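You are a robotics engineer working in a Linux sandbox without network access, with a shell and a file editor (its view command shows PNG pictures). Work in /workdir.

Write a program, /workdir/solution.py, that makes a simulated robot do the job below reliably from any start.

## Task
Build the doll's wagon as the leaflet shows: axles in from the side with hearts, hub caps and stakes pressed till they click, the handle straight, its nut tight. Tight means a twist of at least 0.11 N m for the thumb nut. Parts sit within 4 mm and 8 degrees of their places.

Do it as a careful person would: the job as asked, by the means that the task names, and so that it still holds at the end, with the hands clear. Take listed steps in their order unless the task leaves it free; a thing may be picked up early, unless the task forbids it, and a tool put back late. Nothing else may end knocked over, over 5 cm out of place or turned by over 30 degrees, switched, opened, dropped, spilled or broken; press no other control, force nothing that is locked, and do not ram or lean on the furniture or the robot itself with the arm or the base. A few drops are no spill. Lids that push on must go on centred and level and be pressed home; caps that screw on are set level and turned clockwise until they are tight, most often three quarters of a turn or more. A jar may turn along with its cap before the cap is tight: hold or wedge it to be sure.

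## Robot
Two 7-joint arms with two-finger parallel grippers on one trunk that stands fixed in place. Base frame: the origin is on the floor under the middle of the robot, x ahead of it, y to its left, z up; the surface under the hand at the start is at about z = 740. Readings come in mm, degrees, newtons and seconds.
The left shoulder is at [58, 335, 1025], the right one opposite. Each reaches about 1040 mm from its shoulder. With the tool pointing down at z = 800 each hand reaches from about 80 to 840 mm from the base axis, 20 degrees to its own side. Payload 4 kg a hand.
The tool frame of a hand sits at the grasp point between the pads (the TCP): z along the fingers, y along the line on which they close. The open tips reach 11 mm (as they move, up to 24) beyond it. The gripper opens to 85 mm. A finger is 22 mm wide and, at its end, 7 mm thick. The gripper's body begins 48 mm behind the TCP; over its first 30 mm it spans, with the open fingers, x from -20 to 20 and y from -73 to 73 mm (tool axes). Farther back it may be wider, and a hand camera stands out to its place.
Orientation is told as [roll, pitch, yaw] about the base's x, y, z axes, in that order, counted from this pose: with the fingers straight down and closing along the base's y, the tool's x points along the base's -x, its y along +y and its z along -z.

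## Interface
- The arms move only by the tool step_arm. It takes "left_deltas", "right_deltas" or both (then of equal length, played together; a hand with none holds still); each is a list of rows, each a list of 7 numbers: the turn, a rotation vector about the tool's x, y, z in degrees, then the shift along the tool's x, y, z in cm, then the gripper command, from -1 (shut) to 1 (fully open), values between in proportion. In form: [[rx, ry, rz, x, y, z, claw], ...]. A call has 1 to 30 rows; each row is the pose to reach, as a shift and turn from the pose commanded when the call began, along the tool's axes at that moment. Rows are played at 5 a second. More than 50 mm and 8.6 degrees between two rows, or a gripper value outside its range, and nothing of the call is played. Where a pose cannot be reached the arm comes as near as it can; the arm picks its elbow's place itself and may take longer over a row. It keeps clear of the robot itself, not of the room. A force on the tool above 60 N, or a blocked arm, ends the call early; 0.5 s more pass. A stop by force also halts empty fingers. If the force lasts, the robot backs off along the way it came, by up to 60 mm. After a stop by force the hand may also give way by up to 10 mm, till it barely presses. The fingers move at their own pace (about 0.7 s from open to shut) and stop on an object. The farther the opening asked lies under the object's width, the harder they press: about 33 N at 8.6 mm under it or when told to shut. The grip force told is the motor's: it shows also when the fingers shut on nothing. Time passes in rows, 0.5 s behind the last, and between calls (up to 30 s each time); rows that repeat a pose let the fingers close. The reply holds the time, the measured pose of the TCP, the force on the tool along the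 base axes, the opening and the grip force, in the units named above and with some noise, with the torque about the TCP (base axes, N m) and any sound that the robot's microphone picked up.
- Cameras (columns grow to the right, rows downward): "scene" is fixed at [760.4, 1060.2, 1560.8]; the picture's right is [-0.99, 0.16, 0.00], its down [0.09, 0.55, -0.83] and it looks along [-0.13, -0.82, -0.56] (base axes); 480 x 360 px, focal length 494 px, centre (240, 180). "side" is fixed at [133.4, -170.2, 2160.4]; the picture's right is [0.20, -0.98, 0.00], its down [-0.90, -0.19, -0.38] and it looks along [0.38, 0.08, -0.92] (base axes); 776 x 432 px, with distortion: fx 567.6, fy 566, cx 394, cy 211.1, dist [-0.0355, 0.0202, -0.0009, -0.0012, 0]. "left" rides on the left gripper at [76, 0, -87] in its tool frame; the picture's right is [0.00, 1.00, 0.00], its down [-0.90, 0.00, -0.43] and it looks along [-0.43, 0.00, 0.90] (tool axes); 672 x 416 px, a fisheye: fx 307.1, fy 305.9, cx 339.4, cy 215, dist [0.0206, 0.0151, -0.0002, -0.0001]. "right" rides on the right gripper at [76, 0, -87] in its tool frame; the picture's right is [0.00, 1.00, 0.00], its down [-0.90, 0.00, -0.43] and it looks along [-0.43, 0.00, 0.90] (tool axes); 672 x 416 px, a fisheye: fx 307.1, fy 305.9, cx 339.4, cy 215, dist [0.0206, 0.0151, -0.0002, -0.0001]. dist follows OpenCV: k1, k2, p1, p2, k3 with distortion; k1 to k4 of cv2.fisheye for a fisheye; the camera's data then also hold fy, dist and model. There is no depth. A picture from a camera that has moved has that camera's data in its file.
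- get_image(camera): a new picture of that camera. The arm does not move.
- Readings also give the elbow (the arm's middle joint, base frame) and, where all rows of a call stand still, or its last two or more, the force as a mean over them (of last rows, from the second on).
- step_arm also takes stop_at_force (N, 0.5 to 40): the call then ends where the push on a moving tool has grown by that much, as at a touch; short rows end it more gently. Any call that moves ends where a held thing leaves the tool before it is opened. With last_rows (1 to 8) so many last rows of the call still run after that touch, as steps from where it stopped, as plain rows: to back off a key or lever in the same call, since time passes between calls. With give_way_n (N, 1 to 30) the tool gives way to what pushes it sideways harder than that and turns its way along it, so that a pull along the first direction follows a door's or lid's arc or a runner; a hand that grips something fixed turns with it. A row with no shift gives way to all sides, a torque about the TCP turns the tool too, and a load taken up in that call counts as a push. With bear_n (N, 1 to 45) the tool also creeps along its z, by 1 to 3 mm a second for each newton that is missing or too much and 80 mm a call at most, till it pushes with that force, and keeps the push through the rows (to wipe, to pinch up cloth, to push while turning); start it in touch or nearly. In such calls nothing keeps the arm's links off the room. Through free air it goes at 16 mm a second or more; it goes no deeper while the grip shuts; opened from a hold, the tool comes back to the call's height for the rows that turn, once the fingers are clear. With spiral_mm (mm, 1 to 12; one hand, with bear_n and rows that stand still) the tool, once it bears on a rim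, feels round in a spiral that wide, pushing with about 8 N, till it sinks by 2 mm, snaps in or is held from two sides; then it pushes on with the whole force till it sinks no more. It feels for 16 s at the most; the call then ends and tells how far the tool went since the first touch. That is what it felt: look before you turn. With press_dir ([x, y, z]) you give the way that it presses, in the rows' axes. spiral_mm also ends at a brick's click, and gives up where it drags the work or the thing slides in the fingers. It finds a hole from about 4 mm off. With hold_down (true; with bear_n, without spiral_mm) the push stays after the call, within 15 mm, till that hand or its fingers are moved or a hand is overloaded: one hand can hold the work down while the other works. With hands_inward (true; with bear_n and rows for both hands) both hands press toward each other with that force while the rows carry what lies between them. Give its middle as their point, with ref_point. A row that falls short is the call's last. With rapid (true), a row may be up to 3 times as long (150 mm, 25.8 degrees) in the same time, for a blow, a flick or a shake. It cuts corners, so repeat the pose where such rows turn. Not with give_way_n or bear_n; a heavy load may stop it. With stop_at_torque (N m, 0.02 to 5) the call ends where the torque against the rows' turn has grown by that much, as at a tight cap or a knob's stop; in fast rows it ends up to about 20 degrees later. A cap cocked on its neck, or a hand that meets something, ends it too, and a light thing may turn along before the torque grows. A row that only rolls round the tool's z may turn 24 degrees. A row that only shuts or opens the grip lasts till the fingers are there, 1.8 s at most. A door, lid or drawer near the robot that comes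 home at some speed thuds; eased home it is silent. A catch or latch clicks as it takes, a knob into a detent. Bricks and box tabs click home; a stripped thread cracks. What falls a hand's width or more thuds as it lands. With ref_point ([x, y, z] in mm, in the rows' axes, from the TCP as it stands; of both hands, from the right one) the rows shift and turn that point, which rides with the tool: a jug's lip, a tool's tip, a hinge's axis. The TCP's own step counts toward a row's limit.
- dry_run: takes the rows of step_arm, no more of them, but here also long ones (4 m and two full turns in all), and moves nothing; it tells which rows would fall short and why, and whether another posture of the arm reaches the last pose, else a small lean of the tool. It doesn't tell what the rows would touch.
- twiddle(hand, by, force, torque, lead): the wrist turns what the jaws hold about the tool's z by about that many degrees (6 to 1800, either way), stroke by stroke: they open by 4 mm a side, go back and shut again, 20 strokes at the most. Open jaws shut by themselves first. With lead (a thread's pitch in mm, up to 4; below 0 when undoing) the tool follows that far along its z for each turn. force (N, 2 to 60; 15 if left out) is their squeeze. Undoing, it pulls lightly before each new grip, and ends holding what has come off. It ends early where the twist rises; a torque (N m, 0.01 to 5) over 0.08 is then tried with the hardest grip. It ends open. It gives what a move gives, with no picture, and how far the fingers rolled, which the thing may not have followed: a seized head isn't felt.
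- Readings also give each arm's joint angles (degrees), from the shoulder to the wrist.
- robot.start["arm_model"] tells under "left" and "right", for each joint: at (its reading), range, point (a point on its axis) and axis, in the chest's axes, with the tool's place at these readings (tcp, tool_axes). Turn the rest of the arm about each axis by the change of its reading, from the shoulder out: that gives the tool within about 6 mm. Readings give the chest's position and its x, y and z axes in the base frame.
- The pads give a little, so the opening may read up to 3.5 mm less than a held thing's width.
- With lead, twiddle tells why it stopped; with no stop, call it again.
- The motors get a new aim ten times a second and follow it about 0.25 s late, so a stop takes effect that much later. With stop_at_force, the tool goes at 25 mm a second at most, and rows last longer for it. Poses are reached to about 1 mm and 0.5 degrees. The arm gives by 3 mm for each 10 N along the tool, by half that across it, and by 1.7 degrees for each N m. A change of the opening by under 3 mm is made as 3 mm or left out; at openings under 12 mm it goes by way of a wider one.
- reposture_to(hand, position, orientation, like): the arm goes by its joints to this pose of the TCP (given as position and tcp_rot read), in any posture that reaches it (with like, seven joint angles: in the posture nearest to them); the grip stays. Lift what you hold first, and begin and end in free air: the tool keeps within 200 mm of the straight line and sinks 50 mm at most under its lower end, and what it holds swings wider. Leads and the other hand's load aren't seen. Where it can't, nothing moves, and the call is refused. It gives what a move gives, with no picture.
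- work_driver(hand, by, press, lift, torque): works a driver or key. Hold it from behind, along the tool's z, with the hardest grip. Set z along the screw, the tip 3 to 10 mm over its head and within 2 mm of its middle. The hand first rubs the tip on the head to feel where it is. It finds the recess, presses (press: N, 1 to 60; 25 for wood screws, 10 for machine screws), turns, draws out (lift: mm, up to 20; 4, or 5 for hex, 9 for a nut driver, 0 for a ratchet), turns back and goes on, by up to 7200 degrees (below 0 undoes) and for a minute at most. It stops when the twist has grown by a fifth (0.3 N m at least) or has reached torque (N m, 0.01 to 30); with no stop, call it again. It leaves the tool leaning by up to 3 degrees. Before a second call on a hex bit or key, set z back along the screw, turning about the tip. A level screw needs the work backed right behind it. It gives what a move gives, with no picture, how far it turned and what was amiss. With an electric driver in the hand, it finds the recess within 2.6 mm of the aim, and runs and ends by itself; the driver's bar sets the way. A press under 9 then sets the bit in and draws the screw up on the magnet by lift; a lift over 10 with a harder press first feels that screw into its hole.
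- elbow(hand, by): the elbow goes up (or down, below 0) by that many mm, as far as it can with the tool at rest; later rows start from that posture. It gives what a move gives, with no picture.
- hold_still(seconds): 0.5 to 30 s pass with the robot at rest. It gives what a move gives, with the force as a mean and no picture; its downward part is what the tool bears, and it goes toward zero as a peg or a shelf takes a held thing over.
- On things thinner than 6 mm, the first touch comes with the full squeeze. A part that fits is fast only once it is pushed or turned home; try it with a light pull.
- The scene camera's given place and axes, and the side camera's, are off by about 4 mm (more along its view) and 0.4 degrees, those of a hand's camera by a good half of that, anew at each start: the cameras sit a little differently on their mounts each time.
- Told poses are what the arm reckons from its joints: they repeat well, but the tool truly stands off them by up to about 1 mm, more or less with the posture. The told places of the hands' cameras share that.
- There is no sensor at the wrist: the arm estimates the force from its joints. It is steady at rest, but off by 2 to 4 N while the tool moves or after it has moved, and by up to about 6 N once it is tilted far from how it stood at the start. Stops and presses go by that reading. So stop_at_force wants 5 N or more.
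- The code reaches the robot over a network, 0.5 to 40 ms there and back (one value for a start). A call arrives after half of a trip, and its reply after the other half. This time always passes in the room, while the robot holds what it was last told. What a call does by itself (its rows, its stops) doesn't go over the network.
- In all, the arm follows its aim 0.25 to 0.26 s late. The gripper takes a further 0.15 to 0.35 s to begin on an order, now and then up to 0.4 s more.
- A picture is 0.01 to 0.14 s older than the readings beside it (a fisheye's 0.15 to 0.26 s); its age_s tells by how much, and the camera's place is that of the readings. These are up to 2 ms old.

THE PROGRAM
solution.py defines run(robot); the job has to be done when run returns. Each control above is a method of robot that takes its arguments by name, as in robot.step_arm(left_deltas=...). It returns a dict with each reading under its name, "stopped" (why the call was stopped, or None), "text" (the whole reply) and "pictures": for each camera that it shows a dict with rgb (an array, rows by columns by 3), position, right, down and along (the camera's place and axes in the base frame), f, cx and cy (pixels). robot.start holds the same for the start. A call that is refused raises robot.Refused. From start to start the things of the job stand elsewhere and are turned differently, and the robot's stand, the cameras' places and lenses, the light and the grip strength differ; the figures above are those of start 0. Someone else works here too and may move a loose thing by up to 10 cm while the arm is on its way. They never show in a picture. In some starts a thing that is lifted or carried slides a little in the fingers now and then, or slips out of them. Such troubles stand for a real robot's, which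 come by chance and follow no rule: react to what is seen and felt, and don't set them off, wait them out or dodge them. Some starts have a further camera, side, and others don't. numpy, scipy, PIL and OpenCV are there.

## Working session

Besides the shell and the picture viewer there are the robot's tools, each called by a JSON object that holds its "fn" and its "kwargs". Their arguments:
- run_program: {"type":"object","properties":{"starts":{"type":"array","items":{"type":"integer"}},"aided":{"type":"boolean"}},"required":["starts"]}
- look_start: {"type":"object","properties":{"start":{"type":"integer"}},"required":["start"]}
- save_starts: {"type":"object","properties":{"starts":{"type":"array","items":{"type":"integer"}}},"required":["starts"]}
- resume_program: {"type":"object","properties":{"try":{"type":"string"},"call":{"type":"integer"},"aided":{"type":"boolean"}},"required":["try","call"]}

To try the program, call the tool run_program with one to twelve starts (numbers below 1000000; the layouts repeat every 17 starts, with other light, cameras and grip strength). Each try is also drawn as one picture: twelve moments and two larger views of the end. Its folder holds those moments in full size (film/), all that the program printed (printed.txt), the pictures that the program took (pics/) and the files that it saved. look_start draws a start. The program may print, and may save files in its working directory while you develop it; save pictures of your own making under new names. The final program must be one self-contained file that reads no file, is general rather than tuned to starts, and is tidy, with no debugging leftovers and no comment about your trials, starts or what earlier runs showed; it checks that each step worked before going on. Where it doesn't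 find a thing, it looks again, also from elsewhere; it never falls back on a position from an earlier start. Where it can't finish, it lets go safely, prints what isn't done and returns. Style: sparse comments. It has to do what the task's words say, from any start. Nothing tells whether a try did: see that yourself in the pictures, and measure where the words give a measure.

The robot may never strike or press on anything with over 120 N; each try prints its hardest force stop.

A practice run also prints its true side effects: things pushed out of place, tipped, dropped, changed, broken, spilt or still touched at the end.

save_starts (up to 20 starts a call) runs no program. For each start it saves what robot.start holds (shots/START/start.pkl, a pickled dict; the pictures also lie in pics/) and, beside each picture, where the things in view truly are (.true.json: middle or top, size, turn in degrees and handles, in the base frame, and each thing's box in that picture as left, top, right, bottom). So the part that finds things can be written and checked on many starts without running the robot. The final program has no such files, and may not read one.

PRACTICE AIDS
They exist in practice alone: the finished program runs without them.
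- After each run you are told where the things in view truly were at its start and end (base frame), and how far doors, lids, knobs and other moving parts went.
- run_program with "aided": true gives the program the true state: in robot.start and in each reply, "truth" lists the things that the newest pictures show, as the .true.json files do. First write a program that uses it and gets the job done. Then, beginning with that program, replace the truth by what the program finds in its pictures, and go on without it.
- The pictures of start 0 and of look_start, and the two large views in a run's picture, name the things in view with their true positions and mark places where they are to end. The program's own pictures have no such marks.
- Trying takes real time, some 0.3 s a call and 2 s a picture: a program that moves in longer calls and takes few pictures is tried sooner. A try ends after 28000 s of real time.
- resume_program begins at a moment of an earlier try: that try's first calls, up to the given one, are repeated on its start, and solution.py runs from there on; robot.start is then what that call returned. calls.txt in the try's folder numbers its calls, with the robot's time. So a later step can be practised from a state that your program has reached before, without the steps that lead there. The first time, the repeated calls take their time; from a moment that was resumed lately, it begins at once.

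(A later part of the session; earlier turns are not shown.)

```bash
cd /workdir; cat src/f_handle.py
```

```text
# ---------------------------------------------------------------- handling

HOVER = shift(0, 0, -65)
TILTS = (0, 15, -15, 25, -30, 35, 45, 53, 60)
SQUARE, ASKEW = (0, 180), (30, -30, 50, -50, 150, 210, 130, 230)
LEVEL = (140, 180, 180)

# How each kind may be held: the point, the width there, how far under it the tips go, the turns of the closing
# line from its y axis and, if the hold will do to fit it, the least, best and most angle from its z to the tool's.
HOLDS = {
    "wheel": [((0, 0, -6), 56, depth, [0], (40, 90, 95)) for depth in (9, 5)],
    "axle": [((0, 0, z), 6, depth, [0], (57, 68, 92)) for depth in (10, 5.5) for z in (-90, -112)],
    "cap": [((0, 0, -6.5), 17.6, 5.2, [0], (33, 45, 55)), ((0, 0, -11.5), 17.6, 9, [0], (70, 90, 95))],
    "stake": [((0, 0, -15), 17, 6, [0], None), ((0, 0, -34), 9.8, 4.6, [0], (36, 45, 55)),
              ((0, 0, -15), 17, 2.5, [0], None), ((0, 0, -24), 48, 4.5, (90, 270), None),
              ((0, 0, -15), 17, 6, ASKEW[:4], None)],
    "long rail": [((x, 0, 5), 22, 3.3, SQUARE, LEVEL) for x in (0, 25, -25)]
                 + [((x, 0, 5), 22, 3.3, SQUARE + ASKEW, None) for x in (0, 55, -55)],
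    "short rail": [((0, 0, 5), 22, 3.3, SQUARE, LEVEL)] + [((x, 0, 5), 22, 3.3, SQUARE + ASKEW, None) for x in (0, 35, -35)],
    "handle": [((x, 0, 4.5), 22, 2.8, SQUARE + ASKEW, None) for x in (50, 20)]
              + [((2, 0, 4.5), 22, 2.8, SQUARE, LEVEL), ((94, 0, 4.5), 48, 2.8, SQUARE, None)],
    "nut": [((0, 0, 7), 24.2, 5, [0], None), ((0, 0, 7), 24.2, 0, [0], (177, 180, 180))],
}
EDGE_HOLDS = [((x, y, 5), 10, 2, SQUARE, None) for x in (0, 25, -25) for y in (5, -5)]
ROLLS = {"axle": (0, 10, -10, 20, -20), "wheel": (0, 12, -12)}
TIP_UP = shift(25) @ about((0, 0, -18), turn(Y * 14))
DETOURS = {"axle": [shift(0, 0, -50), TIP_UP]}
# What has fallen the wrong way up is let go aslant, so that it topples.
ASLANT = {"cap": LIES["cap"][2][0], "nut": shift(-3.5, 0, 5.5) @ turn(Y * 30),
          **dict.fromkeys(FLATS[:2], shift(0, 3, 8.5) @ turn(X * 50))}
FITTERS = {"wheel": ["left"], "axle": ["left"], "cap": ["left"], "handle": ["left"], "nut": ["right"]}


class Grip:
    """Where the tool is, in a thing's frame, when the finger tips reach `beyond` past a point of it."""

    def __init__(self, point, along, camera, width, beyond, spare=14, aside=0.0):
        self.T = self.held = frame(point, along, camera) @ shift(aside, 0, beyond - tip_of(width))
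        self.width, self.opening, self.twin, self.penalty = width, min(width + spare, 85), np.eye(4), 0.0

    def stages(self):
        """Openings, with the tool's pose for each. The tips sink as they close, so to sweep a flat thing
        square the hand starts low and rises."""
        if self.held is self.T:
            return [(self.opening, self.T)]
        widths = np.linspace(self.opening, self.width, 5)
        return [(w, self.T @ shift(0, 0, tip_of(self.width) - tip_of(to))) for w, to in zip(widths, widths[1:])]


CARRY = [Grip((-62, 0, -56), Z, s * Y, 22, 30, 20) for s in (1, -1)]
DRAW = [Grip((124, 0, -35), -Z, s * X, 24, 5) for s in (1, -1)]


def leaning(down, toward, tilt):
    """The tool's z and x with the camera toward `toward` and that side tilted up."""
    c, s = np.cos(np.radians(tilt)), np.sin(np.radians(tilt))
    return c * down + s * toward, c * toward - s * down


def pinch(pose, point, width, depth, skew, tilt, spare):
    """A grip with a level closing line whose lowest corner is `depth` under the point."""
    c, s = np.cos(np.radians(tilt)), abs(np.sin(np.radians(tilt)))
    aside = np.clip(11 - depth * s, 0, 11) * min(1, abs(tilt) / 30)
    toward = spin(Z, skew) @ unit(np.cross(Z, pose[:3, 1 if abs(pose[2, 1]) < 0.7 else 2]))
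    along, camera = leaning(-Z, toward, tilt) @ pose[:3, :3]
    return Grip(point, along, camera, width, (depth - (11 - aside) * s) / c, spare, aside * np.sign(tilt))


def twins(kind, T):
    """The poses that a thing cannot be told from T in; a round thing's have their y axis level."""
    if kind in FLATS:
        return [T] if kind == "handle" else [T, T @ turn(Z * 180)]
    poses = [T] + {"wheel": [T @ OVER], "nut": [T @ shift(0, 0, 14) @ OVER]}.get(kind, [])
    if abs(T[2, 2]) > 0.9:
        return [frame(P[:3, 3], P[:3, 2], spin(Z, a)[0]) for P in poses for a in range(0, 360, 15)]
    return [frame(P[:3, 3], P[:3, 2], s * Z) for P in poses for s in (1, -1)]


def awry(kind, T):
    return T[2, 2] > 0.8 if kind == "cap" else kind in ASLANT and abs(T[2, 2]) < 0.7


def grips(kind, T, fitting):
    """The grips on a thing that lies at T; with `fitting`, only those that will do to fit it."""
    for pose in twins(kind, T)[:1 if kind in FLATS else None]:
        holds = [hold for hold in (HOLDS[kind] if abs(pose[2, 1]) < 0.7 else EDGE_HOLDS) if hold[-1] or not fitting]
        for rank, (point, width, depth, skews, slants) in enumerate(holds):
            depth = min(depth, put(pose, point)[2] - TABLE - 1.4)
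            for skew, tilt, tight, roll in itertools.product(skews, TILTS, (False, True), ROLLS.get(kind, [0])):
                askew = skew in ASKEW
                spare = (7 if tight else 14) + (8 if width > 50 else 0) + (abs(wrap(2 * skew)) / 2.7 if askew else 0)
                if depth < 0 or fitting and askew:
                    continue
                grip = pinch(pose, point, width, depth, skew, tilt, spare)
                grip.twin = inv(T) @ pose @ turn(Z * roll)
                grip.penalty = 0.2 * rank + 0.6 * tight + 1.5 * askew + abs(roll) / 25
                slant = angle(grip.T[:3, 2], Z)
                if askew:
                    grip.held = pinch(pose, point, width, depth, 180 * round(skew / 180), tilt, spare).T
                if not fitting or slants[0] <= slant <= slants[2]:
                    grip.penalty += abs(slant - slants[1]) / 40 if fitting else abs(tilt) / 60
                    yield grip


class Handler(Finder):
    """Takes things, puts them down and keeps the work place clear."""

    def __init__(self, robot):
        super().__init__(robot)
        self.zones, self.daring, self.dice = {}, 0.0, np.random.default_rng(1)

    def loose(self, *kinds):
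        return [t for t in self.of(*kinds) if t.on is None and not t.lost]

    def fitters(self, kind):
        return [h for h in self.hands if h.name in FITTERS.get(kind, [h.name])]

    def stance(self, hand, T, opening, obstacles, bound=np.inf):
        """The cost of coming to T along the tool and leaving so."""
        cost = self.cost(hand, T, opening, obstacles)
        return cost + self.cost(hand, T @ HOVER, opening, obstacles) if cost < bound else np.inf

    def takes(self, thing, hands, options, where=None, more=()):
        """The (cost, hand, grip) by which a thing can be taken where it is, or at `where`."""
        start = thing.pose() if where is None else where
        own = [(s, start @ inv(thing.pose()) @ P) for t in self.load(thing) for s, P in t.pieces()]
        around = {hand: self.obstacles(hand, [thing]) + own + list(more) for hand in hands}
        for grip in sorted(options, key=lambda g: g.penalty):
            for hand in hands:
                cost = grip.penalty + self.stance(hand, start @ grip.twin @ grip.stages()[0][1], grip.opening, around[hand])
                if cost < np.inf:
                    squared = [(s, start @ grip.twin @ grip.T @ inv(grip.held)) for s in thing.solids]
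                    sweeps = grip.held is not grip.T and separation(squared, self.clutter(thing), 0) < 0
                    yield cost + 2 * sweeps + self.daring * self.dice.random(), hand, grip

    def ease(self, thing, where, more=()):
        """What it costs to take a thing from a place so that it can be fitted."""
        takes = self.takes(thing, self.fitters(thing.kind), grips(thing.kind, where, True), where, more)
        return min((take[0] for take in itertools.islice(takes, 4)), default=8)

    def plan(self, thing, takes, goals, crowd=()):
        """The best (cost, hand, grip, goal) to bring a thing to one of the goals, or None."""
        best, known = (np.inf,), {}
        around = {hand: self.obstacles(hand, [thing]) + list(crowd) for hand in self.hands}
        for cost, hand, grip in sorted(takes, key=lambda take: take[0]):
            for goal in goals if cost < best[0] else ():
                T = goal @ grip.held
                key = hand, grip.opening, *np.round(T[:3] * [20, 20, 20, 1]).ravel()
                if key not in known:
                    known[key] = self.stance(hand, T, grip.opening, around[hand], best[0] - cost)
                    known[key] += self.daring * self.dice.random() + 0.8 * max(hand.side * T[1, 2], 0)
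                    if any(hand.posture(goal @ P @ grip.held, 1)[1] >= 1 for P in DETOURS.get(thing.kind, [])):
                        known[key] = np.inf
                if cost + known[key] < best[0]:
                    best = cost + known[key], hand, grip, goal
        return best if best[0] < np.inf else None

    def reach(self, hand, thing, grip, give=FLAT):
        """Brings the open fingers round a thing, by sight, and shuts them."""
        self.grip(hand, max(grip.opening, 55))
        self.travel(hand, thing.pose() @ grip.T @ HOVER)
        view, before = self.look(hand), thing.middle()
        if not thing.rides(self.body) and self.has_moved(self.body, [view]):
            self.body.lost = True
            raise Trouble("the wagon is not where it was")
        thing.misses += [thing.pieces()] * (thing.on is None and thing is not self.body)
        if not self.check(thing, [view], give, least=0.55) or norm(thing.middle() - before) > (12 if thing.on else 7):
            thing.lost = thing.on is None
            raise Trouble(f"the {thing.kind} is not where it was")
        for stage, (opening, place) in enumerate(grip.stages()):
            T = thing.pose() @ place
            self.grip(hand, opening)
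            if stage == 0:
                self.settle(hand, T @ shift(0, 0, -35))
            if self.line(hand, T, 10, stop_at_force=12) and norm(hand.T[:3, 3] - T[:3, 3]) > 3:
                thing.lost = thing.on is None
                raise Trouble(f"the fingers met something at the {thing.kind}")
        self.grip(hand, 0)
        if not -4.5 < hand.width - grip.width < (3 if grip.held is grip.T else 20):
            self.grip(hand, grip.opening)
            thing.lost = thing.on is None
            raise Trouble(f"the fingers missed the {thing.kind}")
        thing.misses = []

    def take(self, hand, thing, grip, lift=True):
        for rider in self.load(thing):
            rider.T = inv(grip.twin) @ rider.T if rider.on is thing else rider.T
        thing.T = thing.T @ grip.twin
        self.reach(hand, thing, grip)
        error = inv(hand.T) @ thing.pose() @ grip.T
        thing.on, thing.propped = hand, False
        thing.T = shift(error[0, 3], 0, error[2, 3]) @ turn(Y * turn_of(error)[1]) @ inv(grip.held)
        hand.opening, hand.held = grip.opening, grip.held
        if lift:
            self.lift(hand, 60)

    def lift(self, hand, height):
        def fine(T):
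            q, strain = hand.posture(T)
            return strain < 1 and separation(hand.pieces(T, q=q), self.other(hand).pieces(), 15) >= 15

        above = shift(0, 0, height) @ hand.aim
        if not fine(above):
            self.settle(hand, shift(0, 0, 20) @ hand.aim)
            drawn_in = (self.raised(hand, above, 0) or [above])[0]
            above = drawn_in if fine(drawn_in) else hand.aim @ shift(0, 0, 20 - height)
        if self.line(hand, above, 15):
            raise Trouble("stopped while lifting")
        hand.free = hand.aim

    def let_go(self, hand, back=HOVER):
        self.grip(hand, hand.opening)
        self.line(hand, hand.aim @ back)
        hand.busy, hand.free = False, hand.aim

    def set_down(self, hand, thing, goal):
        T = goal @ inv(thing.T)
        self.travel(hand, shift(0, 0, 45) @ T, steady=thing is self.body or len(self.load(thing)) > 1)
        self.line(hand, shift(0, 0, 8) @ T, 10, stop_at_force=12)
        self.line(hand, shift(0, 0, -1) @ T, 4, stop_at_force=8)
        self.leave(hand, thing, goal)

    def leave(self, hand, thing, goal):
        thing.on, thing.T = None, goal
        self.let_go(hand)
        self.grip(hand, max(hand.opening, 55))
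        topples = thing.kind in ASLANT and abs(goal[2, 2]) < 0.9
        thing.lost = topples or not self.check(thing, [self.look(hand)], least=0.55)
        if thing.lost:
            self.locate(thing)

    def upright(self):
        return self.body.pose()[2, 2] > 0.9

    def bring(self, goals):
        """Carries the wagon or, once it is on its wheels, draws it by the tongue to one of these places."""
        body, upright = self.body, self.upright()
        choice = self.plan(body, self.takes(body, self.idle(), DRAW if upright else CARRY), goals)
        if choice is None:
            raise Trouble("the wagon cannot be moved")
        _, hand, grip, goal = choice
        self.take(hand, body, grip, lift=not upright)
        if not upright:
            return self.set_down(hand, body, goal)
        self.line(hand, goal @ inv(body.T), 6)
        self.leave(hand, body, body.pose())

    def spots(self, thing, movers):
        """Poses on the table, outside the work zones, where a thing has room; the best first."""
        cell, corner = 4.0, np.array([100, self.middle - 700])
        free = np.ones((250, 350), np.uint8)
        for solid, T in self.clutter(thing, *self.hands) + sum(self.zones.values(), []):
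            cells = ((put(T, solid.corners)[:, :2] - corner) / cell).astype(np.int32)
            cv2.fillConvexPoly(free, cv2.convexHull(cells[:, ::-1].copy()), 0)
        room = cv2.distanceTransform(free, cv2.DIST_L2, 5) * cell
        grid = np.array(list(itertools.product(range(290, 760, 20), self.middle + np.arange(-480, 500, 20))))
        spans = [np.min([abs(norm(grid - h.shoulder[:2], axis=1) - 480) for h in hands], 0)
                 for hands in (movers, self.fitters(thing.kind))]
        far = sum(np.maximum(span - 130, 0) / 100 + 9 * (span > 250) for span in spans)
        far = far + norm(grid - thing.middle()[:2], axis=1) / 600
        options = []
        laden = int(len(self.load(thing)) > 1)
        shape = np.vstack([put(inv(thing.pose()) @ T, s.skin) for t in self.load(thing) for s, T in t.pieces()])
        lies = [(lie, len(yaws) > 1) for lie, _, yaws in LIES[thing.kind][laden:2 if thing.kind == "cap" else laden + 1]]
        for rank, (lie, turns) in enumerate([(ASLANT[thing.kind], True)] if awry(thing.kind, thing.pose()) else lies):
            for yaw in range(0, 360, 30) if turns else [0]:
                skin = put(turn(Z * yaw) @ lie, shape)[::3, :2]
                gap = room[tuple(((grid[:, None] + skin - corner) / cell).astype(int).T)].min(0)
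                score = far + 12 / np.minimum(gap + 0.1, 45) + 9 * (gap < 16) + 0.3 * self.dice.random(len(grid))
                options += [(score[i] + 0.1 * rank, level(*grid[i], yaw) @ lie) for i in np.argsort(score)[:12] if score[i] < 9]
        return [T for _, T in sorted(options, key=lambda option: option[0])]

    def place_for(self, thing, takes):
        """The plan to put a thing where it is out of the way and easy to take for fitting, or None."""
        zones = sum(self.zones.values(), [])
        takes = sorted(takes, key=lambda take: take[0])
        slants = [(hand, *grip.T[2, :3].round(1)) for _, hand, grip in takes]
        takes = [take for i, take in enumerate(takes) if i < 12 or slants.index(slants[i]) == i]
        best = np.inf, None
        for rank, spot in enumerate(self.spots(thing, {hand for _, hand, _ in takes}) if takes else []):
            if best[0] < 1.2 + rank / 15 + self.daring or rank > 70:
                break
            ease = self.ease(thing, spot, zones)
            choice = ease < best[0] and self.plan(thing, takes, twins(thing.kind, spot))
            if choice and ease + (choice[0] - takes[0][0]) / 2 < best[0]:
                best = ease + (choice[0] - takes[0][0]) / 2, choice
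        return best[1]

    def move_aside(self, thing):
        """Moves a thing to a better place or, where it is hemmed in, one of its neighbours."""
        near = {t: separation(t.pieces(), thing.pieces(), 70) for t in self.loose(*HOLDS) if t is not thing}
        neighbours = sorted((t for t in near if near[t] < 70 and t.kind not in ("wheel", "axle")), key=near.get)
        for mover in self.burden(thing) + [thing] + neighbours:
            if mover is thing or self.daring or not self.burden(mover):
                takes = list(self.takes(mover, self.idle(), grips(mover.kind, mover.pose(), False)))
                choice = self.place_for(mover, takes)
                if choice:
                    _, hand, grip, goal = choice
                    self.take(hand, mover, grip)
                    return self.set_down(hand, mover, goal)
        home, away = self.body.pose(), self.room_for(thing)
        if not away:
            thing.lost = True
            raise Trouble(f"the {thing.kind} cannot be taken")
        self.bring(away)
        self.locate(thing)
        self.move_aside(thing)
        self.bring([home])

    def room_for(self, thing):
        """Places to which the wagon can slide to get clear of a thing that it hems in."""
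        wagon, others = [p for t in self.load(self.body) for p in t.pieces()], self.clutter(self.body)

        def gap(by, pieces):
            return separation([(s, shift(*by) @ P) for s, P in wagon], pieces, 70)

        least = min(gap(0 * X, others), 4) - 1.5
        for far in (80, 140, 200) * int(gap(0 * X, thing.pieces()) < 50):
            ways = [by for by in (far * spin(Z, a)[0] for a in range(0, 360, 20)) if gap(by, thing.pieces()) >= 70
                    and all(gap(by * s, others) >= least for s in np.linspace(0.1, 1, 8))]
            if ways:
                return [shift(*by) @ self.body.pose() for by in ways]
        return []

    def burden(self, thing):
        """The things that lean on a flat one."""
        return [t for t in self.loose(*HOLDS) if thing.kind in FLATS and t.propped and t.middle()[2] > thing.middle()[2]
                and separation(t.pieces(), thing.pieces(), 4) < 4]

    def clear(self, zone):
        for _ in range(20):
            inside = [t for t in self.loose("stake", "cap", "nut", *FLATS) if separation(t.pieces(), zone, 0) < 0]
            if not inside:
                return
            self.move_aside(min(inside, key=lambda t: t.kind in FLATS))
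        raise Trouble("the work place cannot be cleared")

    def choose(self, things, goals, crowd=()):
        """The best (thing, hand, grip, goal) for fitting one of the things, or None."""
        plans = {t: self.plan(t, self.takes(t, self.fitters(t.kind), grips(t.kind, t.pose(), True)), goals, crowd)
                 for t in things if t.kind in ("axle", "wheel") or not t.propped and not self.burden(t)}
        thing = min(filter(plans.get, plans), key=lambda t: plans[t][0], default=None)
        return thing and (thing, *plans[thing][1:])

    def fetch(self, kind, goals, crowd=(), among=None):
        """Takes a thing of a kind so that it can be brought to one of the goals; returns hand, thing and goal."""
        for _ in range(5):
            things = sorted(among or self.loose(kind), key=lambda t: (t.propped, len(self.burden(t))))
            choice = self.choose(things, goals, crowd)
            if choice:
                thing, hand, grip, goal = choice
                self.take(hand, thing, grip)
                return hand, thing, goal
            if things:
                self.move_aside(things[self.dice.integers(len(things)) if self.daring else 0])
        raise Trouble(f"no {kind} can be brought to its place")

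    def drop_off(self, hand, thing):
        """Puts down what a hand still holds: at a free place if it can, else straight down."""
        grip = Grip((0, 0, 0), Z, X, 0, 0, hand.opening)
        grip.held = inv(thing.T)
        choice = thing is not self.body and self.place_for(thing, [(0, hand, grip)])
        if choice and not self.daring > 2:
            self.set_down(hand, thing, choice[3])
            thing.lost = True
            return
        self.line(hand, shift(0, 0, TABLE + 25 - hand.T[2, 3]) @ hand.aim, 8, stop_at_force=8)
        self.lose(hand)
        self.let_go(hand)

    def free_hands(self, keep=()):
        for hand in self.hands:
            if not self.load(hand) and hand.claw == -1 and hand.width > 1.5:
                self.grip(hand, min(hand.width + 14, 85))
            if norm(hand.T[:3, 3] - hand.free[:3, 3]) > 5 and not self.body.rides(hand):
                self.line(hand, hand.free, 12)
            hand.busy = False
        for thing in self.things:
            if thing.on in self.hands and thing not in keep:
                self.drop_off(thing.on, thing)
```

```bash
cd /workdir; cat src/e_find.py
```

```text
# ---------------------------------------------------------------- finding the parts

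KIT = {"body": 1, "rack": 1, "cradle": 1, "long rail": 2, "short rail": 2, "handle": 1, "nut": 1, "cap": 2}
FLATS = ("long rail", "short rail", "handle")
CROSSING = [{"wheel", "axle"}] + [{"stake", kind} for kind in FLATS]


def guesses(thing):
    """Poses to start a fit from: a wheel may lean, a fallen cap may point any way, and an axle may be farther along
    its line or the other way round."""
    if thing.kind == "cap" and thing.on is None and abs(thing.T[2, 2]) < 0.9:
        return [about(thing.middle(), turn(Z * a)) @ thing.T for a in range(0, 360, 30)]
    if thing.kind == "wheel" and thing.on is None and abs(thing.T[2, 2]) < 0.1:
        foot, across = thing.middle() - 28 * Z, unit(np.cross(Z, thing.T[:3, 2]))
        return [thing.T] + [about(foot + h * Z, turn(across * a)) @ thing.T for a in (-17, 17) for h in (0, 46)]
    if thing.kind != "axle":
        return [thing.T]
    ways = [thing.T] + [about(thing.middle(), turn(Z * 180)) @ thing.T] * (thing.on is None)
    return [T @ shift(0, 0, z) for T in ways for z in (0, -6, 6, -12, 12, -18, 18)]


def nearest(views, thing):
    return sorted(views, key=lambda view: norm(view.pose()[:2, 3] - thing.middle()[:2]))[:6]


def apart(thing, T, rivals):
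    centres = put(T, [s.centre for s in thing.solids])
    return all(s.distance(put(inv(R), centres)).min() > 1 for s, R in rivals)


class Finder(Rig):
    """Keeps track of where the things are."""

    def of(self, *kinds):
        return [t for t in self.things if t.kind in kinds]

    def match(self, thing, views, give=FLAT, reach=8, beside=None):
        """Fits a thing, with one `beside` it, to the views; returns the share of its outline that matched and a score."""
        hits, count = fit({thing: give, **({beside: STILL} if beside else {})}, views, self.scene(), reach)[0]
        return hits / max(count, 15), 1.7 * hits - 0.7 * count

    def match_best(self, thing, poses, views, *how):
        """The same from the best of several first guesses."""
        results = [(self.match(thing, views, *how), thing.T) for thing.T in poses]
        result, thing.T = max(results, key=lambda result: result[0][1])
        return result

    def check(self, thing, views, give=FLAT, reach=10, least=0.5):
        """Fits a thing to the views; where they do not show it, it keeps its pose and False is returned."""
        before = thing.T
        if self.match(thing, views, give, reach)[0] < least:
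            thing.T = before
            return False
        return True

    def doubt(self, thing, views):
        """Fits a thing that should not have moved; True if the views show that it has."""
        before = thing.T
        share, score = self.match(thing, views, STILL, 5)
        thing.T = thing.T if share > 0.45 else before
        return score < -12

    def candidates(self, thing, lie, views, low, high, floor=0.0):
        """Poses in which the views seem to show the thing, where no other thing is known to be, the best first."""
        T, colours, yaws = lie
        pieces = [(s, T @ inv(thing.pose()) @ P) for t in {thing, *self.load(thing)} for s, P in t.pieces()]
        pieces += [(s, P) for kind, P in CONTENTS.get(thing.kind, []) for s in SHAPES[kind]]
        known = [t for t in self.scene() if not t.rides(thing)]
        rivals = [p for t in known if {t.kind, thing.kind} not in CROSSING for p in t.pieces()]
        for score, P in search(pieces, colours, yaws, views, low, high, known, floor):
            if score > 0.3 and apart(thing, P @ T, rivals):
                rivals += [(s, P @ T) for s in thing.solids]
                yield P @ T

    def lies_plainly(self, thing):
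        holder = {"wheel": "rack", "axle": "cradle"}.get(thing.kind)
        out = any(separation(thing.pieces(), t.pieces(), 2) >= 2 for t in self.of(holder))
        lies = LIES[thing.kind][:-1 if out else None]
        return any(abs(put(T, thing.centre)[2] + TABLE - thing.middle()[2]) < 2
                   and abs(abs(T[2, 2]) - abs(thing.T[2, 2])) < 0.12 for T, *_ in lies)

    def rest(self, thing, views):
        """Fits a loose thing as it lies on the table or, if that cannot be, propped up on something."""
        result, flat = self.match_best(thing, guesses(thing), views), thing.T
        others = [p for t in self.scene() for p in t.pieces()
                  if not t.rides(thing) and t.kind not in CONTENTS and {t.kind, thing.kind} != {"wheel", "axle"}]
        sunk = thing.kind not in FLATS and separation(thing.pieces(), others, 0) < -2
        odd = sunk or not self.lies_plainly(thing)
        if len(views) > 1 and (odd or result[0] < 0.75):
            freed = [self.match(thing, views, FREE, reach) for reach in (14, 6)][-1]
            bed = TOP.pieces() + (others if sunk else [])
            for _ in range(6):
                thing.T = shift(0, 0, separation(thing.pieces(), bed, 0) < -1) @ thing.T
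            better = freed[0] > result[0] + 0.15 and self.possible(thing)
            result, thing.T = (freed, thing.T) if odd or better else (result, flat)
        if thing.kind in FLATS and thing.T[2, 2] < 0:
            thing.T = thing.T @ about(thing.centre, OVER)
        thing.propped = not self.lies_plainly(thing)
        return result

    def possible(self, thing):
        """Whether a loose thing can lie so: not afloat, not in the table, not in another of its kind and not where
        it was missed again and again."""
        if sum(separation(thing.pieces(), miss, 2) < 2 for miss in thing.misses) > 2:
            return False
        own = [p for t in self.load(thing) for p in t.pieces()]
        alike = [p for t in self.scene() if t.kind == thing.kind and t is not thing for p in t.pieces()]
        rests = separation(own, TOP.pieces(), 0) > -3 and separation(own, self.clutter(thing) + TOP.pieces() * (thing.kind == "wheel"), 4) < 4
        return apart(thing, thing.T, alike) and (rests or self.lies_plainly(thing))

    def likely(self, thing, views, low, high, count):
        """So many candidates for each way that a thing may lie: on the table, on a rail or on the wagon."""
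        floors = [0, 10] if thing.kind == "stake" else [0]
        if self.body.T[2, 3] > TABLE + 50 and thing is not self.body:
            floors += [DECK] + [DECK + 18, DECK + 36] * (thing.kind in FLATS)
        return [T for lie in LIES[thing.kind] for floor in floors
                for T in itertools.islice(self.candidates(thing, lie, views, low, high, floor), count)]

    def recognise(self, thing, views, spot, radius, count=3):
        """Gives a loose thing the pose near a spot that suits the views best; False if none does."""
        low, high = np.maximum(spot[:2] - radius, self.low - 60), np.minimum(spot[:2] + radius, self.high + 60)
        poses = [thing.T] + self.likely(thing, views, low, np.maximum(high, low), count)
        least = 0.4 * thing.solids[0].radius
        best = least, thing.T, thing.propped
        for thing.T in poses:
            share, score = self.rest(thing, nearest(views, thing))
            score *= 0.85 if thing.propped else 1
            if share > (0.62 if thing.kind == "wheel" else 0.5) and score > best[0] and self.possible(thing):
                best = score, thing.T, thing.propped
        _, thing.T, thing.propped = best
        return best[0] > least

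    def has_moved(self, thing, views):
        """Whether the views show a loose thing at a new place, which it is then given."""
        T, before = thing.T, thing.middle()
        doubted, thing.T = self.doubt(thing, views), T
        return doubted and self.recognise(thing, views, before, 110) and norm(thing.middle() - before) > 8

    def watch(self, spot, count=2, distance=260):
        """Pictures of a spot from different sides: one from above, then aslant."""
        views, idle = [], sorted(self.idle(), key=lambda hand: norm(hand.shoulder - spot))
        for hand, yaw in itertools.product(idle, (60, 150, 300, 240, 20)):
            if len(views) < count:
                stances = [(heading(spot - hand.shoulder) + hand.side * (yaw + a), tilt)
                           for tilt in ((-12, -22, 0, 30) if views else (10, -10, 30, -25)) for a in (0, 20, -20)]
                views += filter(None, [self.look_at(hand, spot, distance, stances, 0.2)])
        return views

    def sweep(self, offset):
        """Pictures from above, each hand's of its half of the table."""
        places = [(430, 360, 20), (770, 350, 20), (680, 110, 40), (420, 110, 100)]
        stances = [(turned, tilt) for tilt in (15, 5, -8, -20) for turned in (0, 25, -20, 50)]
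        views = [self.look_at(hand, np.array([x - offset, self.middle + (y + offset) * hand.side, TABLE]), 340,
                              [((yaw + offset + a) * hand.side, b) for a, b in stances])
                 for hand in self.idle() for x, y, yaw in places]
        return [v for v in views if v]

    def hints(self, thing):
        """Spots where a thing may be: where it was last, then whatever looks like it on the table."""
        yield np.r_[thing.middle()[:2], TABLE + 10]
        for offset in (0, 70):
            views = self.sweep(offset)
            if self.recognise(thing, views, self.body.middle(), 900, 5):
                yield thing.middle()
            yield from [put(T, thing.centre) for T in self.likely(thing, views, self.low, self.high, 1)]

    def locate(self, thing):
        thing.lost, last = True, thing.T
        for spot in self.hints(thing):
            views = self.watch(spot, *(4, 210) * (thing.kind == "cap"))
            for other in self.scene()[:-1]:
                near = norm((other.middle() - spot)[:2]) < 110 + other.solids[0].radius
                if near and other.on is None and other.kind not in ("block", *CONTENTS):
                    self.has_moved(other, views)
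            if self.recognise(thing, views, spot, 170):
                there = thing.middle()
                if norm((there - spot)[:2]) < 60 or self.recognise(thing, self.watch(there), there, 40):
                    thing.lost = False
                    return
        thing.T = last
        if len(thing.misses) < 3:
            raise Trouble(f"the {thing.kind} is nowhere to be seen")
        thing.misses = []
        self.locate(thing)

    def find_block(self):
        views = [View(h, self.robot.start["pictures"][h.name], self.hands) for h in self.hands]
        for hand in self.hands:
            self.reposture(hand, hand.T, hand.posture(hand.T)[0])
        block = Thing("block", shift())
        for x, y, yaw in ((680, 110, 30), (720, 50, 60), (640, 180, 0)):
            views += filter(None, [self.look_at(h, np.array([x, y * h.side - 60, TABLE]), 380, [(yaw * h.side, 0)])
                                   for h in self.hands])
            for block.T in self.candidates(block, LIES["block"][0], views, (620, -400), (860, 250)):
                if self.match(block, views[2:])[0] > 0.3:
                    return block, views
        raise Trouble("the work place is not in view")

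    def survey(self):
        """Finds all things and, from them, how the cameras sit on the hands."""
        self.things, self.fixed = [], [TRUNK]
        block, views = self.find_block()
        self.things.append(block)
        self.fixed.append(furniture(block))
        self.middle = block.T[1, 3]
        self.right.wall = self.middle + WALL
        self.low, self.high = np.array([200, self.middle - 520]), np.array([980, self.middle + 560])
        for offset in (0, 70):
            views += self.sweep(offset)
            for kind, count in KIT.items():
                found = self.candidates(Thing(kind, shift()), LIES[kind][0], views, self.low, self.high)
                for T in itertools.islice(found, count - len(self.of(kind))):
                    self.things += [Thing(kind, T)] + [Thing(k, T @ P) for k, P in CONTENTS.get(kind, [])]
            missing = [kind for kind, count in KIT.items() if len(self.of(kind)) < count]
            if not missing:
                break
        else:
            raise Trouble(f"not found: {', '.join(missing)}")
        self.body = self.of("body")[0]
        marks = dict.fromkeys(self.of("body", "block", "cap", *FLATS), FLAT)
        for hand in (self.right, self.left):
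            s = hand.side
            for yaw, tilt in ((110, -15), (190, 30), (260, -10)):
                stances = [(s * (yaw + a), tilt * b) for b in (1, 0.5, 0) for a in (0, -25, 25)]
                views += filter(None, [self.look_at(hand, self.body.middle() + (-30, 30 * s, 0), 230, stances)])
            fit(marks, [v for v in views[2:] if v.hand is hand], self.scene(), tune=True)
        for thing in self.things:
            if thing.kind in FLATS:
                self.recognise(thing, nearest(views[2:], thing), thing.middle(), 30)
            else:
                self.match(thing, nearest(views[2:], thing), *[(2, 2, 0, 0, 0, 2), 4] * (thing.kind == "wheel"))
        for _ in CORNERS:
            stake = Thing("stake", self.body.T)
            self.things.append(stake)
            stake.lost = True
            if self.recognise(stake, views[2:], self.body.middle(), 900, 5):
                stake.lost = False
            else:
                self.locate(stake)
```

```bash
cd /workdir; cat src/d_rig.py; cat src/a_geom.py
```

```text
def pointing(yaw, tilt=0.0):
    """The tool pointing down, turned by yaw and tilted with its camera side up."""
    return turn(Z * yaw) @ turn(Y * (180 + tilt))


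def eased(count):
    """Shares of a way for its rows: evenly spaced but for a gentle start and end."""
    pace = np.minimum(np.minimum(np.arange(count + 3) + 1, np.arange(count + 3)[::-1] + 1) / 2.5, 1)
    return np.cumsum(pace) / pace.sum()


def rows_for(A, B, step=38.0):
    return int(max(norm(B[:3, 3] - A[:3, 3]) / step, norm(turn_of(inv(A) @ B)) / min(7.0, step / 2))) + 1


TOP = Thing("table", shift(), solids=[box((180, 1100), (-1000, 1500), (TABLE - 40, TABLE))])
WALL = -535
TRUNK = Thing("trunk", shift(), solids=[box((-200, 150), (-480, 480), (0, 830)), box((-200, 90), (-90, 90), (0, 1700))])


def furniture(block):
    """The walls, the leaflets and the chair kit, which stand round the four-hole block."""
    leaflets = [Solid([(x, y, z) for x, z in ((42, 0), (183, 265), (245, 0)) for y in ys], "paper")
                for ys in ((-180, 252), (588, 1020))]
    return Thing("room", shift(*block.T[:3, 3]), solids=leaflets + [
        box((-900, 400), (-900, WALL), (-700, 1500)), box((250, 600), (-900, 1500), (-700, 1500)),
        box((-220, -120), (476, 666), (0, 160), "rods"), box((-230, 42), (600, 1100), (0, 30))])


class Rig:
    """The two arms in the room: moving without touching, and looking."""

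    def __init__(self, robot):
        self.robot = robot
        self.hands = self.left, self.right = [Hand(robot.start, name) for name in ("left", "right")]
        self.things, self.fixed, self.clicks = [], [TRUNK], 0

    def call(self, control, **arguments):
        try:
            reply = getattr(self.robot, control)(**arguments)
        except self.robot.Refused as refusal:
            raise Trouble(f"a move was refused: {refusal}") from None
        if control != "get_image":
            for hand in self.hands:
                hand.read(reply)
            self.clicks += str(reply.get("heard")).count("snap")
        return reply

    def other(self, hand):
        return self.right if hand is self.left else self.left

    def idle(self):
        return [hand for hand in self.hands if not hand.busy]

    def load(self, hand):
        return [t for t in self.things if t.rides(hand)]

    def scene(self):
        return [t for t in self.things if not t.lost] + self.fixed[1:]

    def lose(self, hand):
        for thing in self.load(hand):
            if thing.on is hand or thing.on.kind == "axle":
                thing.move_to(None)
                thing.lost = True

    def clutter(self, *skip):
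        return [p for t in self.scene() + [TRUNK] if not any(t.rides(s) for s in skip) for p in t.pieces()]

    def obstacles(self, hand, skip=()):
        """What the hand has to miss; an idle other hand counts as parked."""
        other = self.other(hand)
        return self.clutter(hand, *skip) + (other.pieces() if other.busy else other.parked)

    def cost(self, hand, T, width, obstacles):
        """How bad it is for the hand to be at T; infinite if it cannot be."""
        q, strain = hand.posture(T, 1)
        if strain >= 1:
            return np.inf
        pieces = hand.pieces(T, width, q)
        gap = separation(pieces, obstacles, 10)
        return np.inf if gap < 1 or separation(pieces, TOP.pieces(), 1) < 0.5 else strain + 3 / gap - 0.3

    def play(self, paths, **options):
        """Moves each hand through its poses; returns why they stopped short, if they did."""
        for first in range(0, len(next(iter(paths.values()))), 28):
            parts = {hand: [hand.aim] + poses[first:first + 28] for hand, poses in paths.items()}
            rows = {f"{hand.name}_deltas": [[*map(float, turn_of(D)), *map(float, D[:3, 3] / 10), hand.claw]
                                            for D in inv(hand.aim) @ part[1:]] for hand, part in parts.items()}
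            reply = self.call("step_arm", **rows, **options)
            touched = "force on the tool changed" in (reply["stopped"] or "")
            for hand, part in parts.items():
                if touched:
                    fine = [between(A, B, s) for A, B in zip(part, part[1:]) for s in np.linspace(0, 1, 12)]
                    hand.aim = min(fine, key=lambda T: norm(T[:3, 3] - hand.T[:3, 3]))
                elif reply["stopped"] or f"{hand.name} hand out of reach" in reply["text"]:
                    hand.aim = hand.T
                else:
                    hand.aim = part[-1]
            for hand in self.hands:
                gone = f"({hand.name} hand): the held thing left" in (reply["stopped"] or "")
                if self.load(hand) and hand.claw == -1 and (gone or hand.width < 1.5):
                    self.lose(hand)
                    raise Trouble(f"something slipped from the {hand.name} hand")
            if reply["stopped"]:
                return reply["stopped"]
        return None

    def lines(self, goals, step, **options):
        shares = eased(max(rows_for(hand.aim, T, step) for hand, T in goals.items()))
        return self.play({hand: [between(hand.aim, T, s) for s in shares] for hand, T in goals.items()}, **options)

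    def line(self, hand, T, step=25.0, **options):
        return self.lines({hand: T}, step, **options)

    def settle(self, hand, T):
        if self.line(hand, T, 20):
            raise Trouble("the arm was stopped")

    def grip(self, hand, width):
        hand.claw = float(np.clip(width / 42.5 - 1, -1, 1))
        self.play({hand: [hand.aim] * 3})

    def leg(self, hand, A, qa, B, qb, steady):
        """Poses and postures from A to B: by the joints, or `steady`, turning only about the vertical."""
        if steady:
            rough = (qb - qa) @ (hand.signs * [1, 0, 0, 0, 0, 0, -1])
            yaw = rough + wrap(heading(B[:3, 1]) - heading(A[:3, 1]) - rough)
            unturned = about(B[:3, 3], turn(-Z * yaw)) @ B
            count = rows_for(A, unturned, 30) + int(abs(yaw) / 6.5)
            poses = [between(A, unturned, s) for s in eased(count)]
            poses = [about(T[:3, 3], turn(Z * yaw * s)) @ T for T, s in zip(poses, eased(count))]
            postures = [hand.joints(T) for T in poses]
            if any(hand.strain(q) > 1.1 for q in postures) or abs(np.diff([qa, *postures], axis=0))[:, 6].max() > 90:
                return None
            return poses, postures
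        rough = [hand.forward(qa + (qb - qa) * s)[0] for s in np.linspace(0, 1, 9)]
        count = int(max(rows_for(a, b, 38 / 10) for a, b in zip(rough, rough[1:])) * 0.8) + 1
        count = max(count, int(max(norm(turn_of(inv(a) @ b)) for a, b in zip(rough, rough[1:])) * 8 / 7) + 1)
        postures = [qa + (qb - qa) * s for s in eased(count)]
        return [hand.forward(q)[0] for q in postures[:-1]] + [B], postures

    def raised(self, hand, T, height):
        """A pose over T, drawn in toward the shoulder as far as need be, and its posture."""
        inward = unit((hand.shoulder - T[:3, 3]) * [1, 1, 0])
        for pull in (0, 50, 100, 160, -60):
            above = shift(*inward * pull + Z * height) @ T
            q, strain = hand.posture(above)
            if strain < 1:
                return above, q
        return None

    def way(self, hand, T, steady, obstacles):
        """The legs of the first clear way to T, or None."""
        start, goal = (hand.T, hand.q), (T, hand.posture(T)[0])
        load = [(s, inv(hand.T) @ P) for t in self.load(hand) for s, P in t.pieces()]

        def gap(P, q):
            return separation(hand.pieces(P, hand.span(), q) + [(s, P @ G) for s, G in load], obstacles, 20)

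        ends = [(gap(P, q) - 1.5, P[:3, 3]) for P, q in (start, goal)]
        if ends[1][0] < -3:
            return None
        turned = shift(*-T[:3, 3]) @ T if steady else pointing(hand.side * np.clip(160 - goal[1][6], 20, 300))
        routes = [[]] + [[self.raised(hand, P, h) for P, h in ((hand.T, a), (T, b)) if h]
                         for a, b in ((60, 0), (0, 60), (60, 60), (130, 0), (0, 130), (130, 130), (220, 220))]
        routes += [route[:1] + [self.raised(hand, shift(x, y * hand.side, 1010) @ turned, 0)] + route[1:]
                   for x, y in ((470, 140), (470, 400)) for route in ([], routes[3], routes[6])]
        out = [self.raised(hand, shift(x, 130 * hand.side) @ P, 50) for P in (hand.T, T) for x in (0, -90, 90)]
        routes += [[stop] for stop in out] + [[a, b] for a in out[:3] for b in routes[2] + out[3:4]]
        for care, route in itertools.product((1.0, 0.4), routes):
            if any(stop is None for stop in route):
                continue
            stops = [start, *route, goal]
            legs = [self.leg(hand, *a, *b, steady) for a, b in zip(stops, stops[1:])]
            if all(legs) and all(gap(P, q) >= min(18 * care, *(min(g, g * care) + care * norm(P[:3, 3] - p) / 5 for g, p in ends))
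                                 for leg in legs for P, q in zip(*leg)):
                return legs
        return None

    def travel(self, hand, T, steady=False):
        other = self.other(hand)
        q = hand.posture(T)[0]
        if q is None:
            raise NoWay("a place is out of reach")
        obstacles = self.clutter(hand) + TOP.pieces()
        near = not other.busy and separation(hand.pieces(T, 85, q), other.pieces(), 130) < 130
        legs = None if near else self.way(hand, T, steady, obstacles + other.pieces())
        if legs is None and not other.busy:
            self.park(other)
            legs = self.way(hand, T, steady, obstacles + other.pieces())
        if legs is None:
            raise NoWay("no clear way")
        for poses, postures in legs:
            # The elbow wanders as the joints turn, so where a wall is or may be near, it is checked more often.
            room = [p for t in self.fixed[1:] for p in t.pieces()]
            gap = min(separation(hand.pieces(P, 0, q)[-2:-1], room, 310 if room else 80) for P, q in zip(poses, postures))
            swing, drift = norm(np.diff(postures, axis=0), axis=1).sum(), np.clip(gap / 4, 15, 60)
            calls = min(int(swing / max(gap / 3.5, 15)) + 1, len(poses) // 2)
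            for part in np.array_split(np.arange(len(poses)), calls):
                stopped = self.play({hand: [poses[i] for i in part]})
                if stopped:
                    raise Trouble(f"stopped on the way: {stopped}")
                if norm(hand.forward(hand.q)[1][1] - hand.forward(postures[part[-1]])[1][1]) > drift:
                    self.reposture(hand, poses[part[-1]], postures[part[-1]])
                hand.aim = between(hand.aim, hand.T, 1 if norm(hand.aim[:3, 3] - hand.T[:3, 3]) > 1.3 else 0.3)
                hand.free = hand.aim

    def reposture(self, hand, T, q):
        angles = Rotation.from_matrix(T[:3, :3] * [-1, 1, -1]).as_euler("xyz", degrees=True)
        with contextlib.suppress(Trouble):
            self.call("reposture_to", hand=hand.name, position=T[:3, 3].tolist(), orientation=angles.tolist(),
                      like=q.tolist())
            hand.aim = T

    def park(self, hand):
        if norm(hand.T[:3, 3] - hand.berth[:3, 3]) > 20:
            yaw = np.clip(180 - hand.q[6], 40, 320)
            other = self.other(hand)
            busy, other.busy = other.busy, True
            try:
                self.travel(hand, hand.berth @ pointing(hand.side * yaw))
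            finally:
                other.busy = busy

    def make_way(self, hand):
        """Parks the other hand if it stands idle near this one."""
        other = self.other(hand)
        if not other.busy and separation(hand.pieces(), other.pieces(), 110) < 110:
            self.park(other)

    def look(self, hand):
        self.call("hold_still", seconds=0.5)
        return View(hand, self.call("get_image", camera=hand.name)["pictures"][hand.name], self.hands)

    def look_at(self, hand, point, distance, stances, aside=0.05):
        """Looks at a point, which is to lie `aside` from the picture's middle away from the fingers, from the first
        of the (yaw, tilt) stances that the arm can take with ease; from farther off if need be."""
        obstacles, barred = self.obstacles(hand) + TOP.pieces(), []
        for far in np.multiply(distance, (1, 1.25, 1.55)):
            options = []
            for rank, (yaw, tilt) in enumerate(stances):
                T = pointing(yaw, tilt)
                T = shift(*point - put(T @ MOUNT, far * unit(Z - aside * Y))) @ T
                q, strain = hand.posture(T)
                options += [(strain + rank / len(stances) / 2, T, q)] * int(strain < 1)
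            for _, T, q in sorted(options, key=lambda option: option[0]):
                if all(norm(T[:3, 3] - p) > 70 for p in barred):
                    if separation(hand.pieces(T, hand.span(), q), obstacles, 25) >= 25:
                        with contextlib.suppress(NoWay):
                            self.travel(hand, T)
                            return self.look(hand)
                        barred.append(T[:3, 3])
        return None
"""Builds the doll's wagon with two arms and their hand cameras. Lengths in mm, angles in degrees."""
import contextlib
import itertools

import cv2
import numpy as np
from scipy.spatial import ConvexHull
from scipy.spatial.transform import Rotation

TABLE = 740.0
X, Y, Z = np.eye(3)
inv, norm = np.linalg.inv, np.linalg.norm


class Trouble(Exception):
    """A step did not work."""


class NoWay(Trouble):
    """No path was found, and nothing has moved."""


# ---------------------------------------------------------------- poses

def shift(x=0.0, y=0.0, z=0.0):
    T = np.eye(4)
    T[:3, 3] = x, y, z
    return T


def turn(vector):
    T = np.eye(4)
    T[:3, :3] = cv2.Rodrigues(np.radians(np.asarray(vector, float)))[0]
    return T


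def turn_of(T):
    return Rotation.from_matrix(T[:3, :3]).as_rotvec(degrees=True)


def unit(v):
    return v / (norm(v, axis=-1, keepdims=True) + 1e-12)


def frame(origin, z, x):
    """The pose with this z axis and with its x axis as near to x as can be."""
    T = shift(*origin)
    T[:3, 2] = unit(np.asarray(z, float))
    T[:3, 1] = unit(np.cross(T[:3, 2], x))
    T[:3, 0] = np.cross(T[:3, 1], T[:3, 2])
    return T


def put(T, points):
    return np.asarray(points, float) @ T[:3, :3].T + T[:3, 3]


def about(point, T):
    return shift(*point) @ T @ shift(*-np.asarray(point, float))


def level(x, y, yaw, z=TABLE):
    return shift(x, y, z) @ turn(Z * yaw)


def heading(v):
    return np.degrees(np.arctan2(v[1], v[0]))


def angle(a, b):
    return np.degrees(np.arccos(np.clip(unit(a) @ unit(b), -1, 1)))


def wrap(degrees):
    return (degrees + 180) % 360 - 180


def between(A, B, s):
    D = inv(A) @ B
    return A @ shift(*D[:3, 3] * s) @ turn(turn_of(D) * s)


# ---------------------------------------------------------------- shapes

class Solid:
    """A convex piece. Paint (a hole, a disc) is only seen, never touched."""

    def __init__(self, points, colour=None, paint=False):
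        points = np.asarray(points, float)
        hull = ConvexHull(points)
        self.colour, self.paint = colour, paint
        self.corners = points[hull.vertices]
        self.planes = hull.equations[np.unique(hull.equations.round(3), axis=0, return_index=True)[1]]
        self.centre = (points.min(0) + points.max(0)) / 2
        self.radius = norm(points - self.centre, axis=1).max()
        step = max(5.0, self.radius / 9)
        edges = {tuple(sorted(e)) for t in hull.simplices for e in itertools.combinations(t, 2)}
        skin = np.vstack([np.linspace(points[i], points[j], int(norm(points[i] - points[j]) / step) + 2)
                          for i, j in sorted(edges)])
        skin = skin[np.argsort(-norm(skin - self.centre, axis=1), kind="stable")]
        self.skin = skin[np.unique(np.round((skin - self.centre) / step), axis=0, return_index=True)[1]]

    def distance(self, points):
        return (points @ self.planes[:, :3].T + self.planes[:, 3]).max(-1)


def box(xs, ys, zs, colour=None, bevel=0.0):
    corners = np.array(list(itertools.product(xs, ys, zs)), float)
    inward = np.sign(corners.mean(0) - corners) * bevel
    return Solid(np.vstack([corners + inward * (1 - e) for e in np.eye(3)]), colour)


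def lathe(profile, colour=None, at=np.eye(4), sides=24, **more):
    """A solid round the z axis of `at`, from (z, radius) pairs."""
    a = np.arange(sides) * 2 * np.pi / sides
    return Solid(put(at, [(r * c, r * s, z) for z, r in profile for c, s in zip(np.cos(a), np.sin(a))]),
                 colour, **more)


def spot(point, normal, radius, colour="hole", proud=0.2):
    at = frame(point, normal, np.roll(normal, 1))
    return lathe([(proud - 0.05, radius), (proud, radius)], colour, at, paint=True)


def rail(length, colour):
    return [box((-length / 2, length / 2), (-11, 11), (0, 10), colour, 0.8)] + [
        spot((s * (length / 2 - 13), 0, z), n, 5.5) for s in (-1, 1) for z, n in ((10, Z), (0, -Z))]


AXLES = (62, -62)                       # the body's frame: deck top, x to the tongue, z up when on its wheels
AXLE_DEPTH, HALF_WIDTH, STUD = -44, 55, (142, 0, -30)
CORNERS = [(-87, 42), (-87, -42), (87, 42), (87, -42)]
SHAFT = 151

# Axles, caps and stakes have their origin at the leading end and go in along their z.
SHAPES = {
    "body": [box((-100, 100), (-55, 55), (-10, 0), "red", 0.8), box((73, 172), (-12, 12), (-40, -30), "wood", 0.6),
             lathe([(0, 4), (23, 4)], "steel", shift(*STUD), 12)]
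            + [box((x - 11, x + 11), (-55, 55), (-56, -10), "wood", 0.6) for x in AXLES]
            + [spot((x, s * 55, AXLE_DEPTH), s * Y, 3.5) for x in AXLES for s in (-1, 1)]
            + [spot((x, y, 0), Z, 3.7) for x, y in CORNERS],
    "wheel": [lathe([(-7, 26.5), (-5.5, 28), (5.5, 28), (7, 26.5)], "black", sides=32)]
             + [spot(s * 7 * Z, s * Z, 19.6, "yellow") for s in (-1, 1)]
             + [spot(s * 7 * Z, s * Z, 5, proud=0.4) for s in (-1, 1)],
    "axle": [lathe([(-SHAFT, 3), (-3, 3)], "pale", sides=16), lathe([(-3, 3), (-2, 3), (0, 1.5)], "pale", sides=16),
             lathe([(-SHAFT - 12, 8), (-SHAFT - 11, 9), (-SHAFT, 9)], "ivory")],
    "cap": [lathe([(-13, 7.3), (-11, 8.8), (0, 8.8)], "blue"), spot((0, 0, 0), Z, 3.7)],
    "stake": [lathe([(-9, 3.5), (-2, 3.5), (0, 1.8)], "wood", sides=16), lathe([(-21, 8.5), (-9, 8.5)], "wood"),
              lathe([(-48, 3), (-46, 4.9), (-21, 4.9)], "wood", sides=16)],
    "long rail": rail(200, "white"),
    "short rail": rail(110, "blue"),
    "handle": [box((-11, 90), (-11, 11), (0, 9), "red", 0.8), box((87, 101), (-24, 24), (0, 9), "red", 1.2),
               spot((0, 0, 9), Z, 4.4), spot((0, 0, 0), -Z, 4.4)],
    "nut": [lathe([(0, 10.7), (1.5, 12.1), (12.5, 12.1), (14, 10.7)], "brass"), spot((0, 0, 14), Z, 4.6)],
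    "rack": [box((-49, 49), (-74, 74), (0, 16), "brown")],
    "cradle": [box((-60, 60), (-40, 40), (0, 6), "brown")]
              + [box((x - 4.5, x + 4.5), (-40, 40), (6, 23), "brown") for x in (-45, 45)],
    "block": [box((-20, 20), (-80, 80), (0, 20), "brown")] + [spot((0, y, 20), Z, 3.7) for y in (-60, -20, 20, 60)],
}
```

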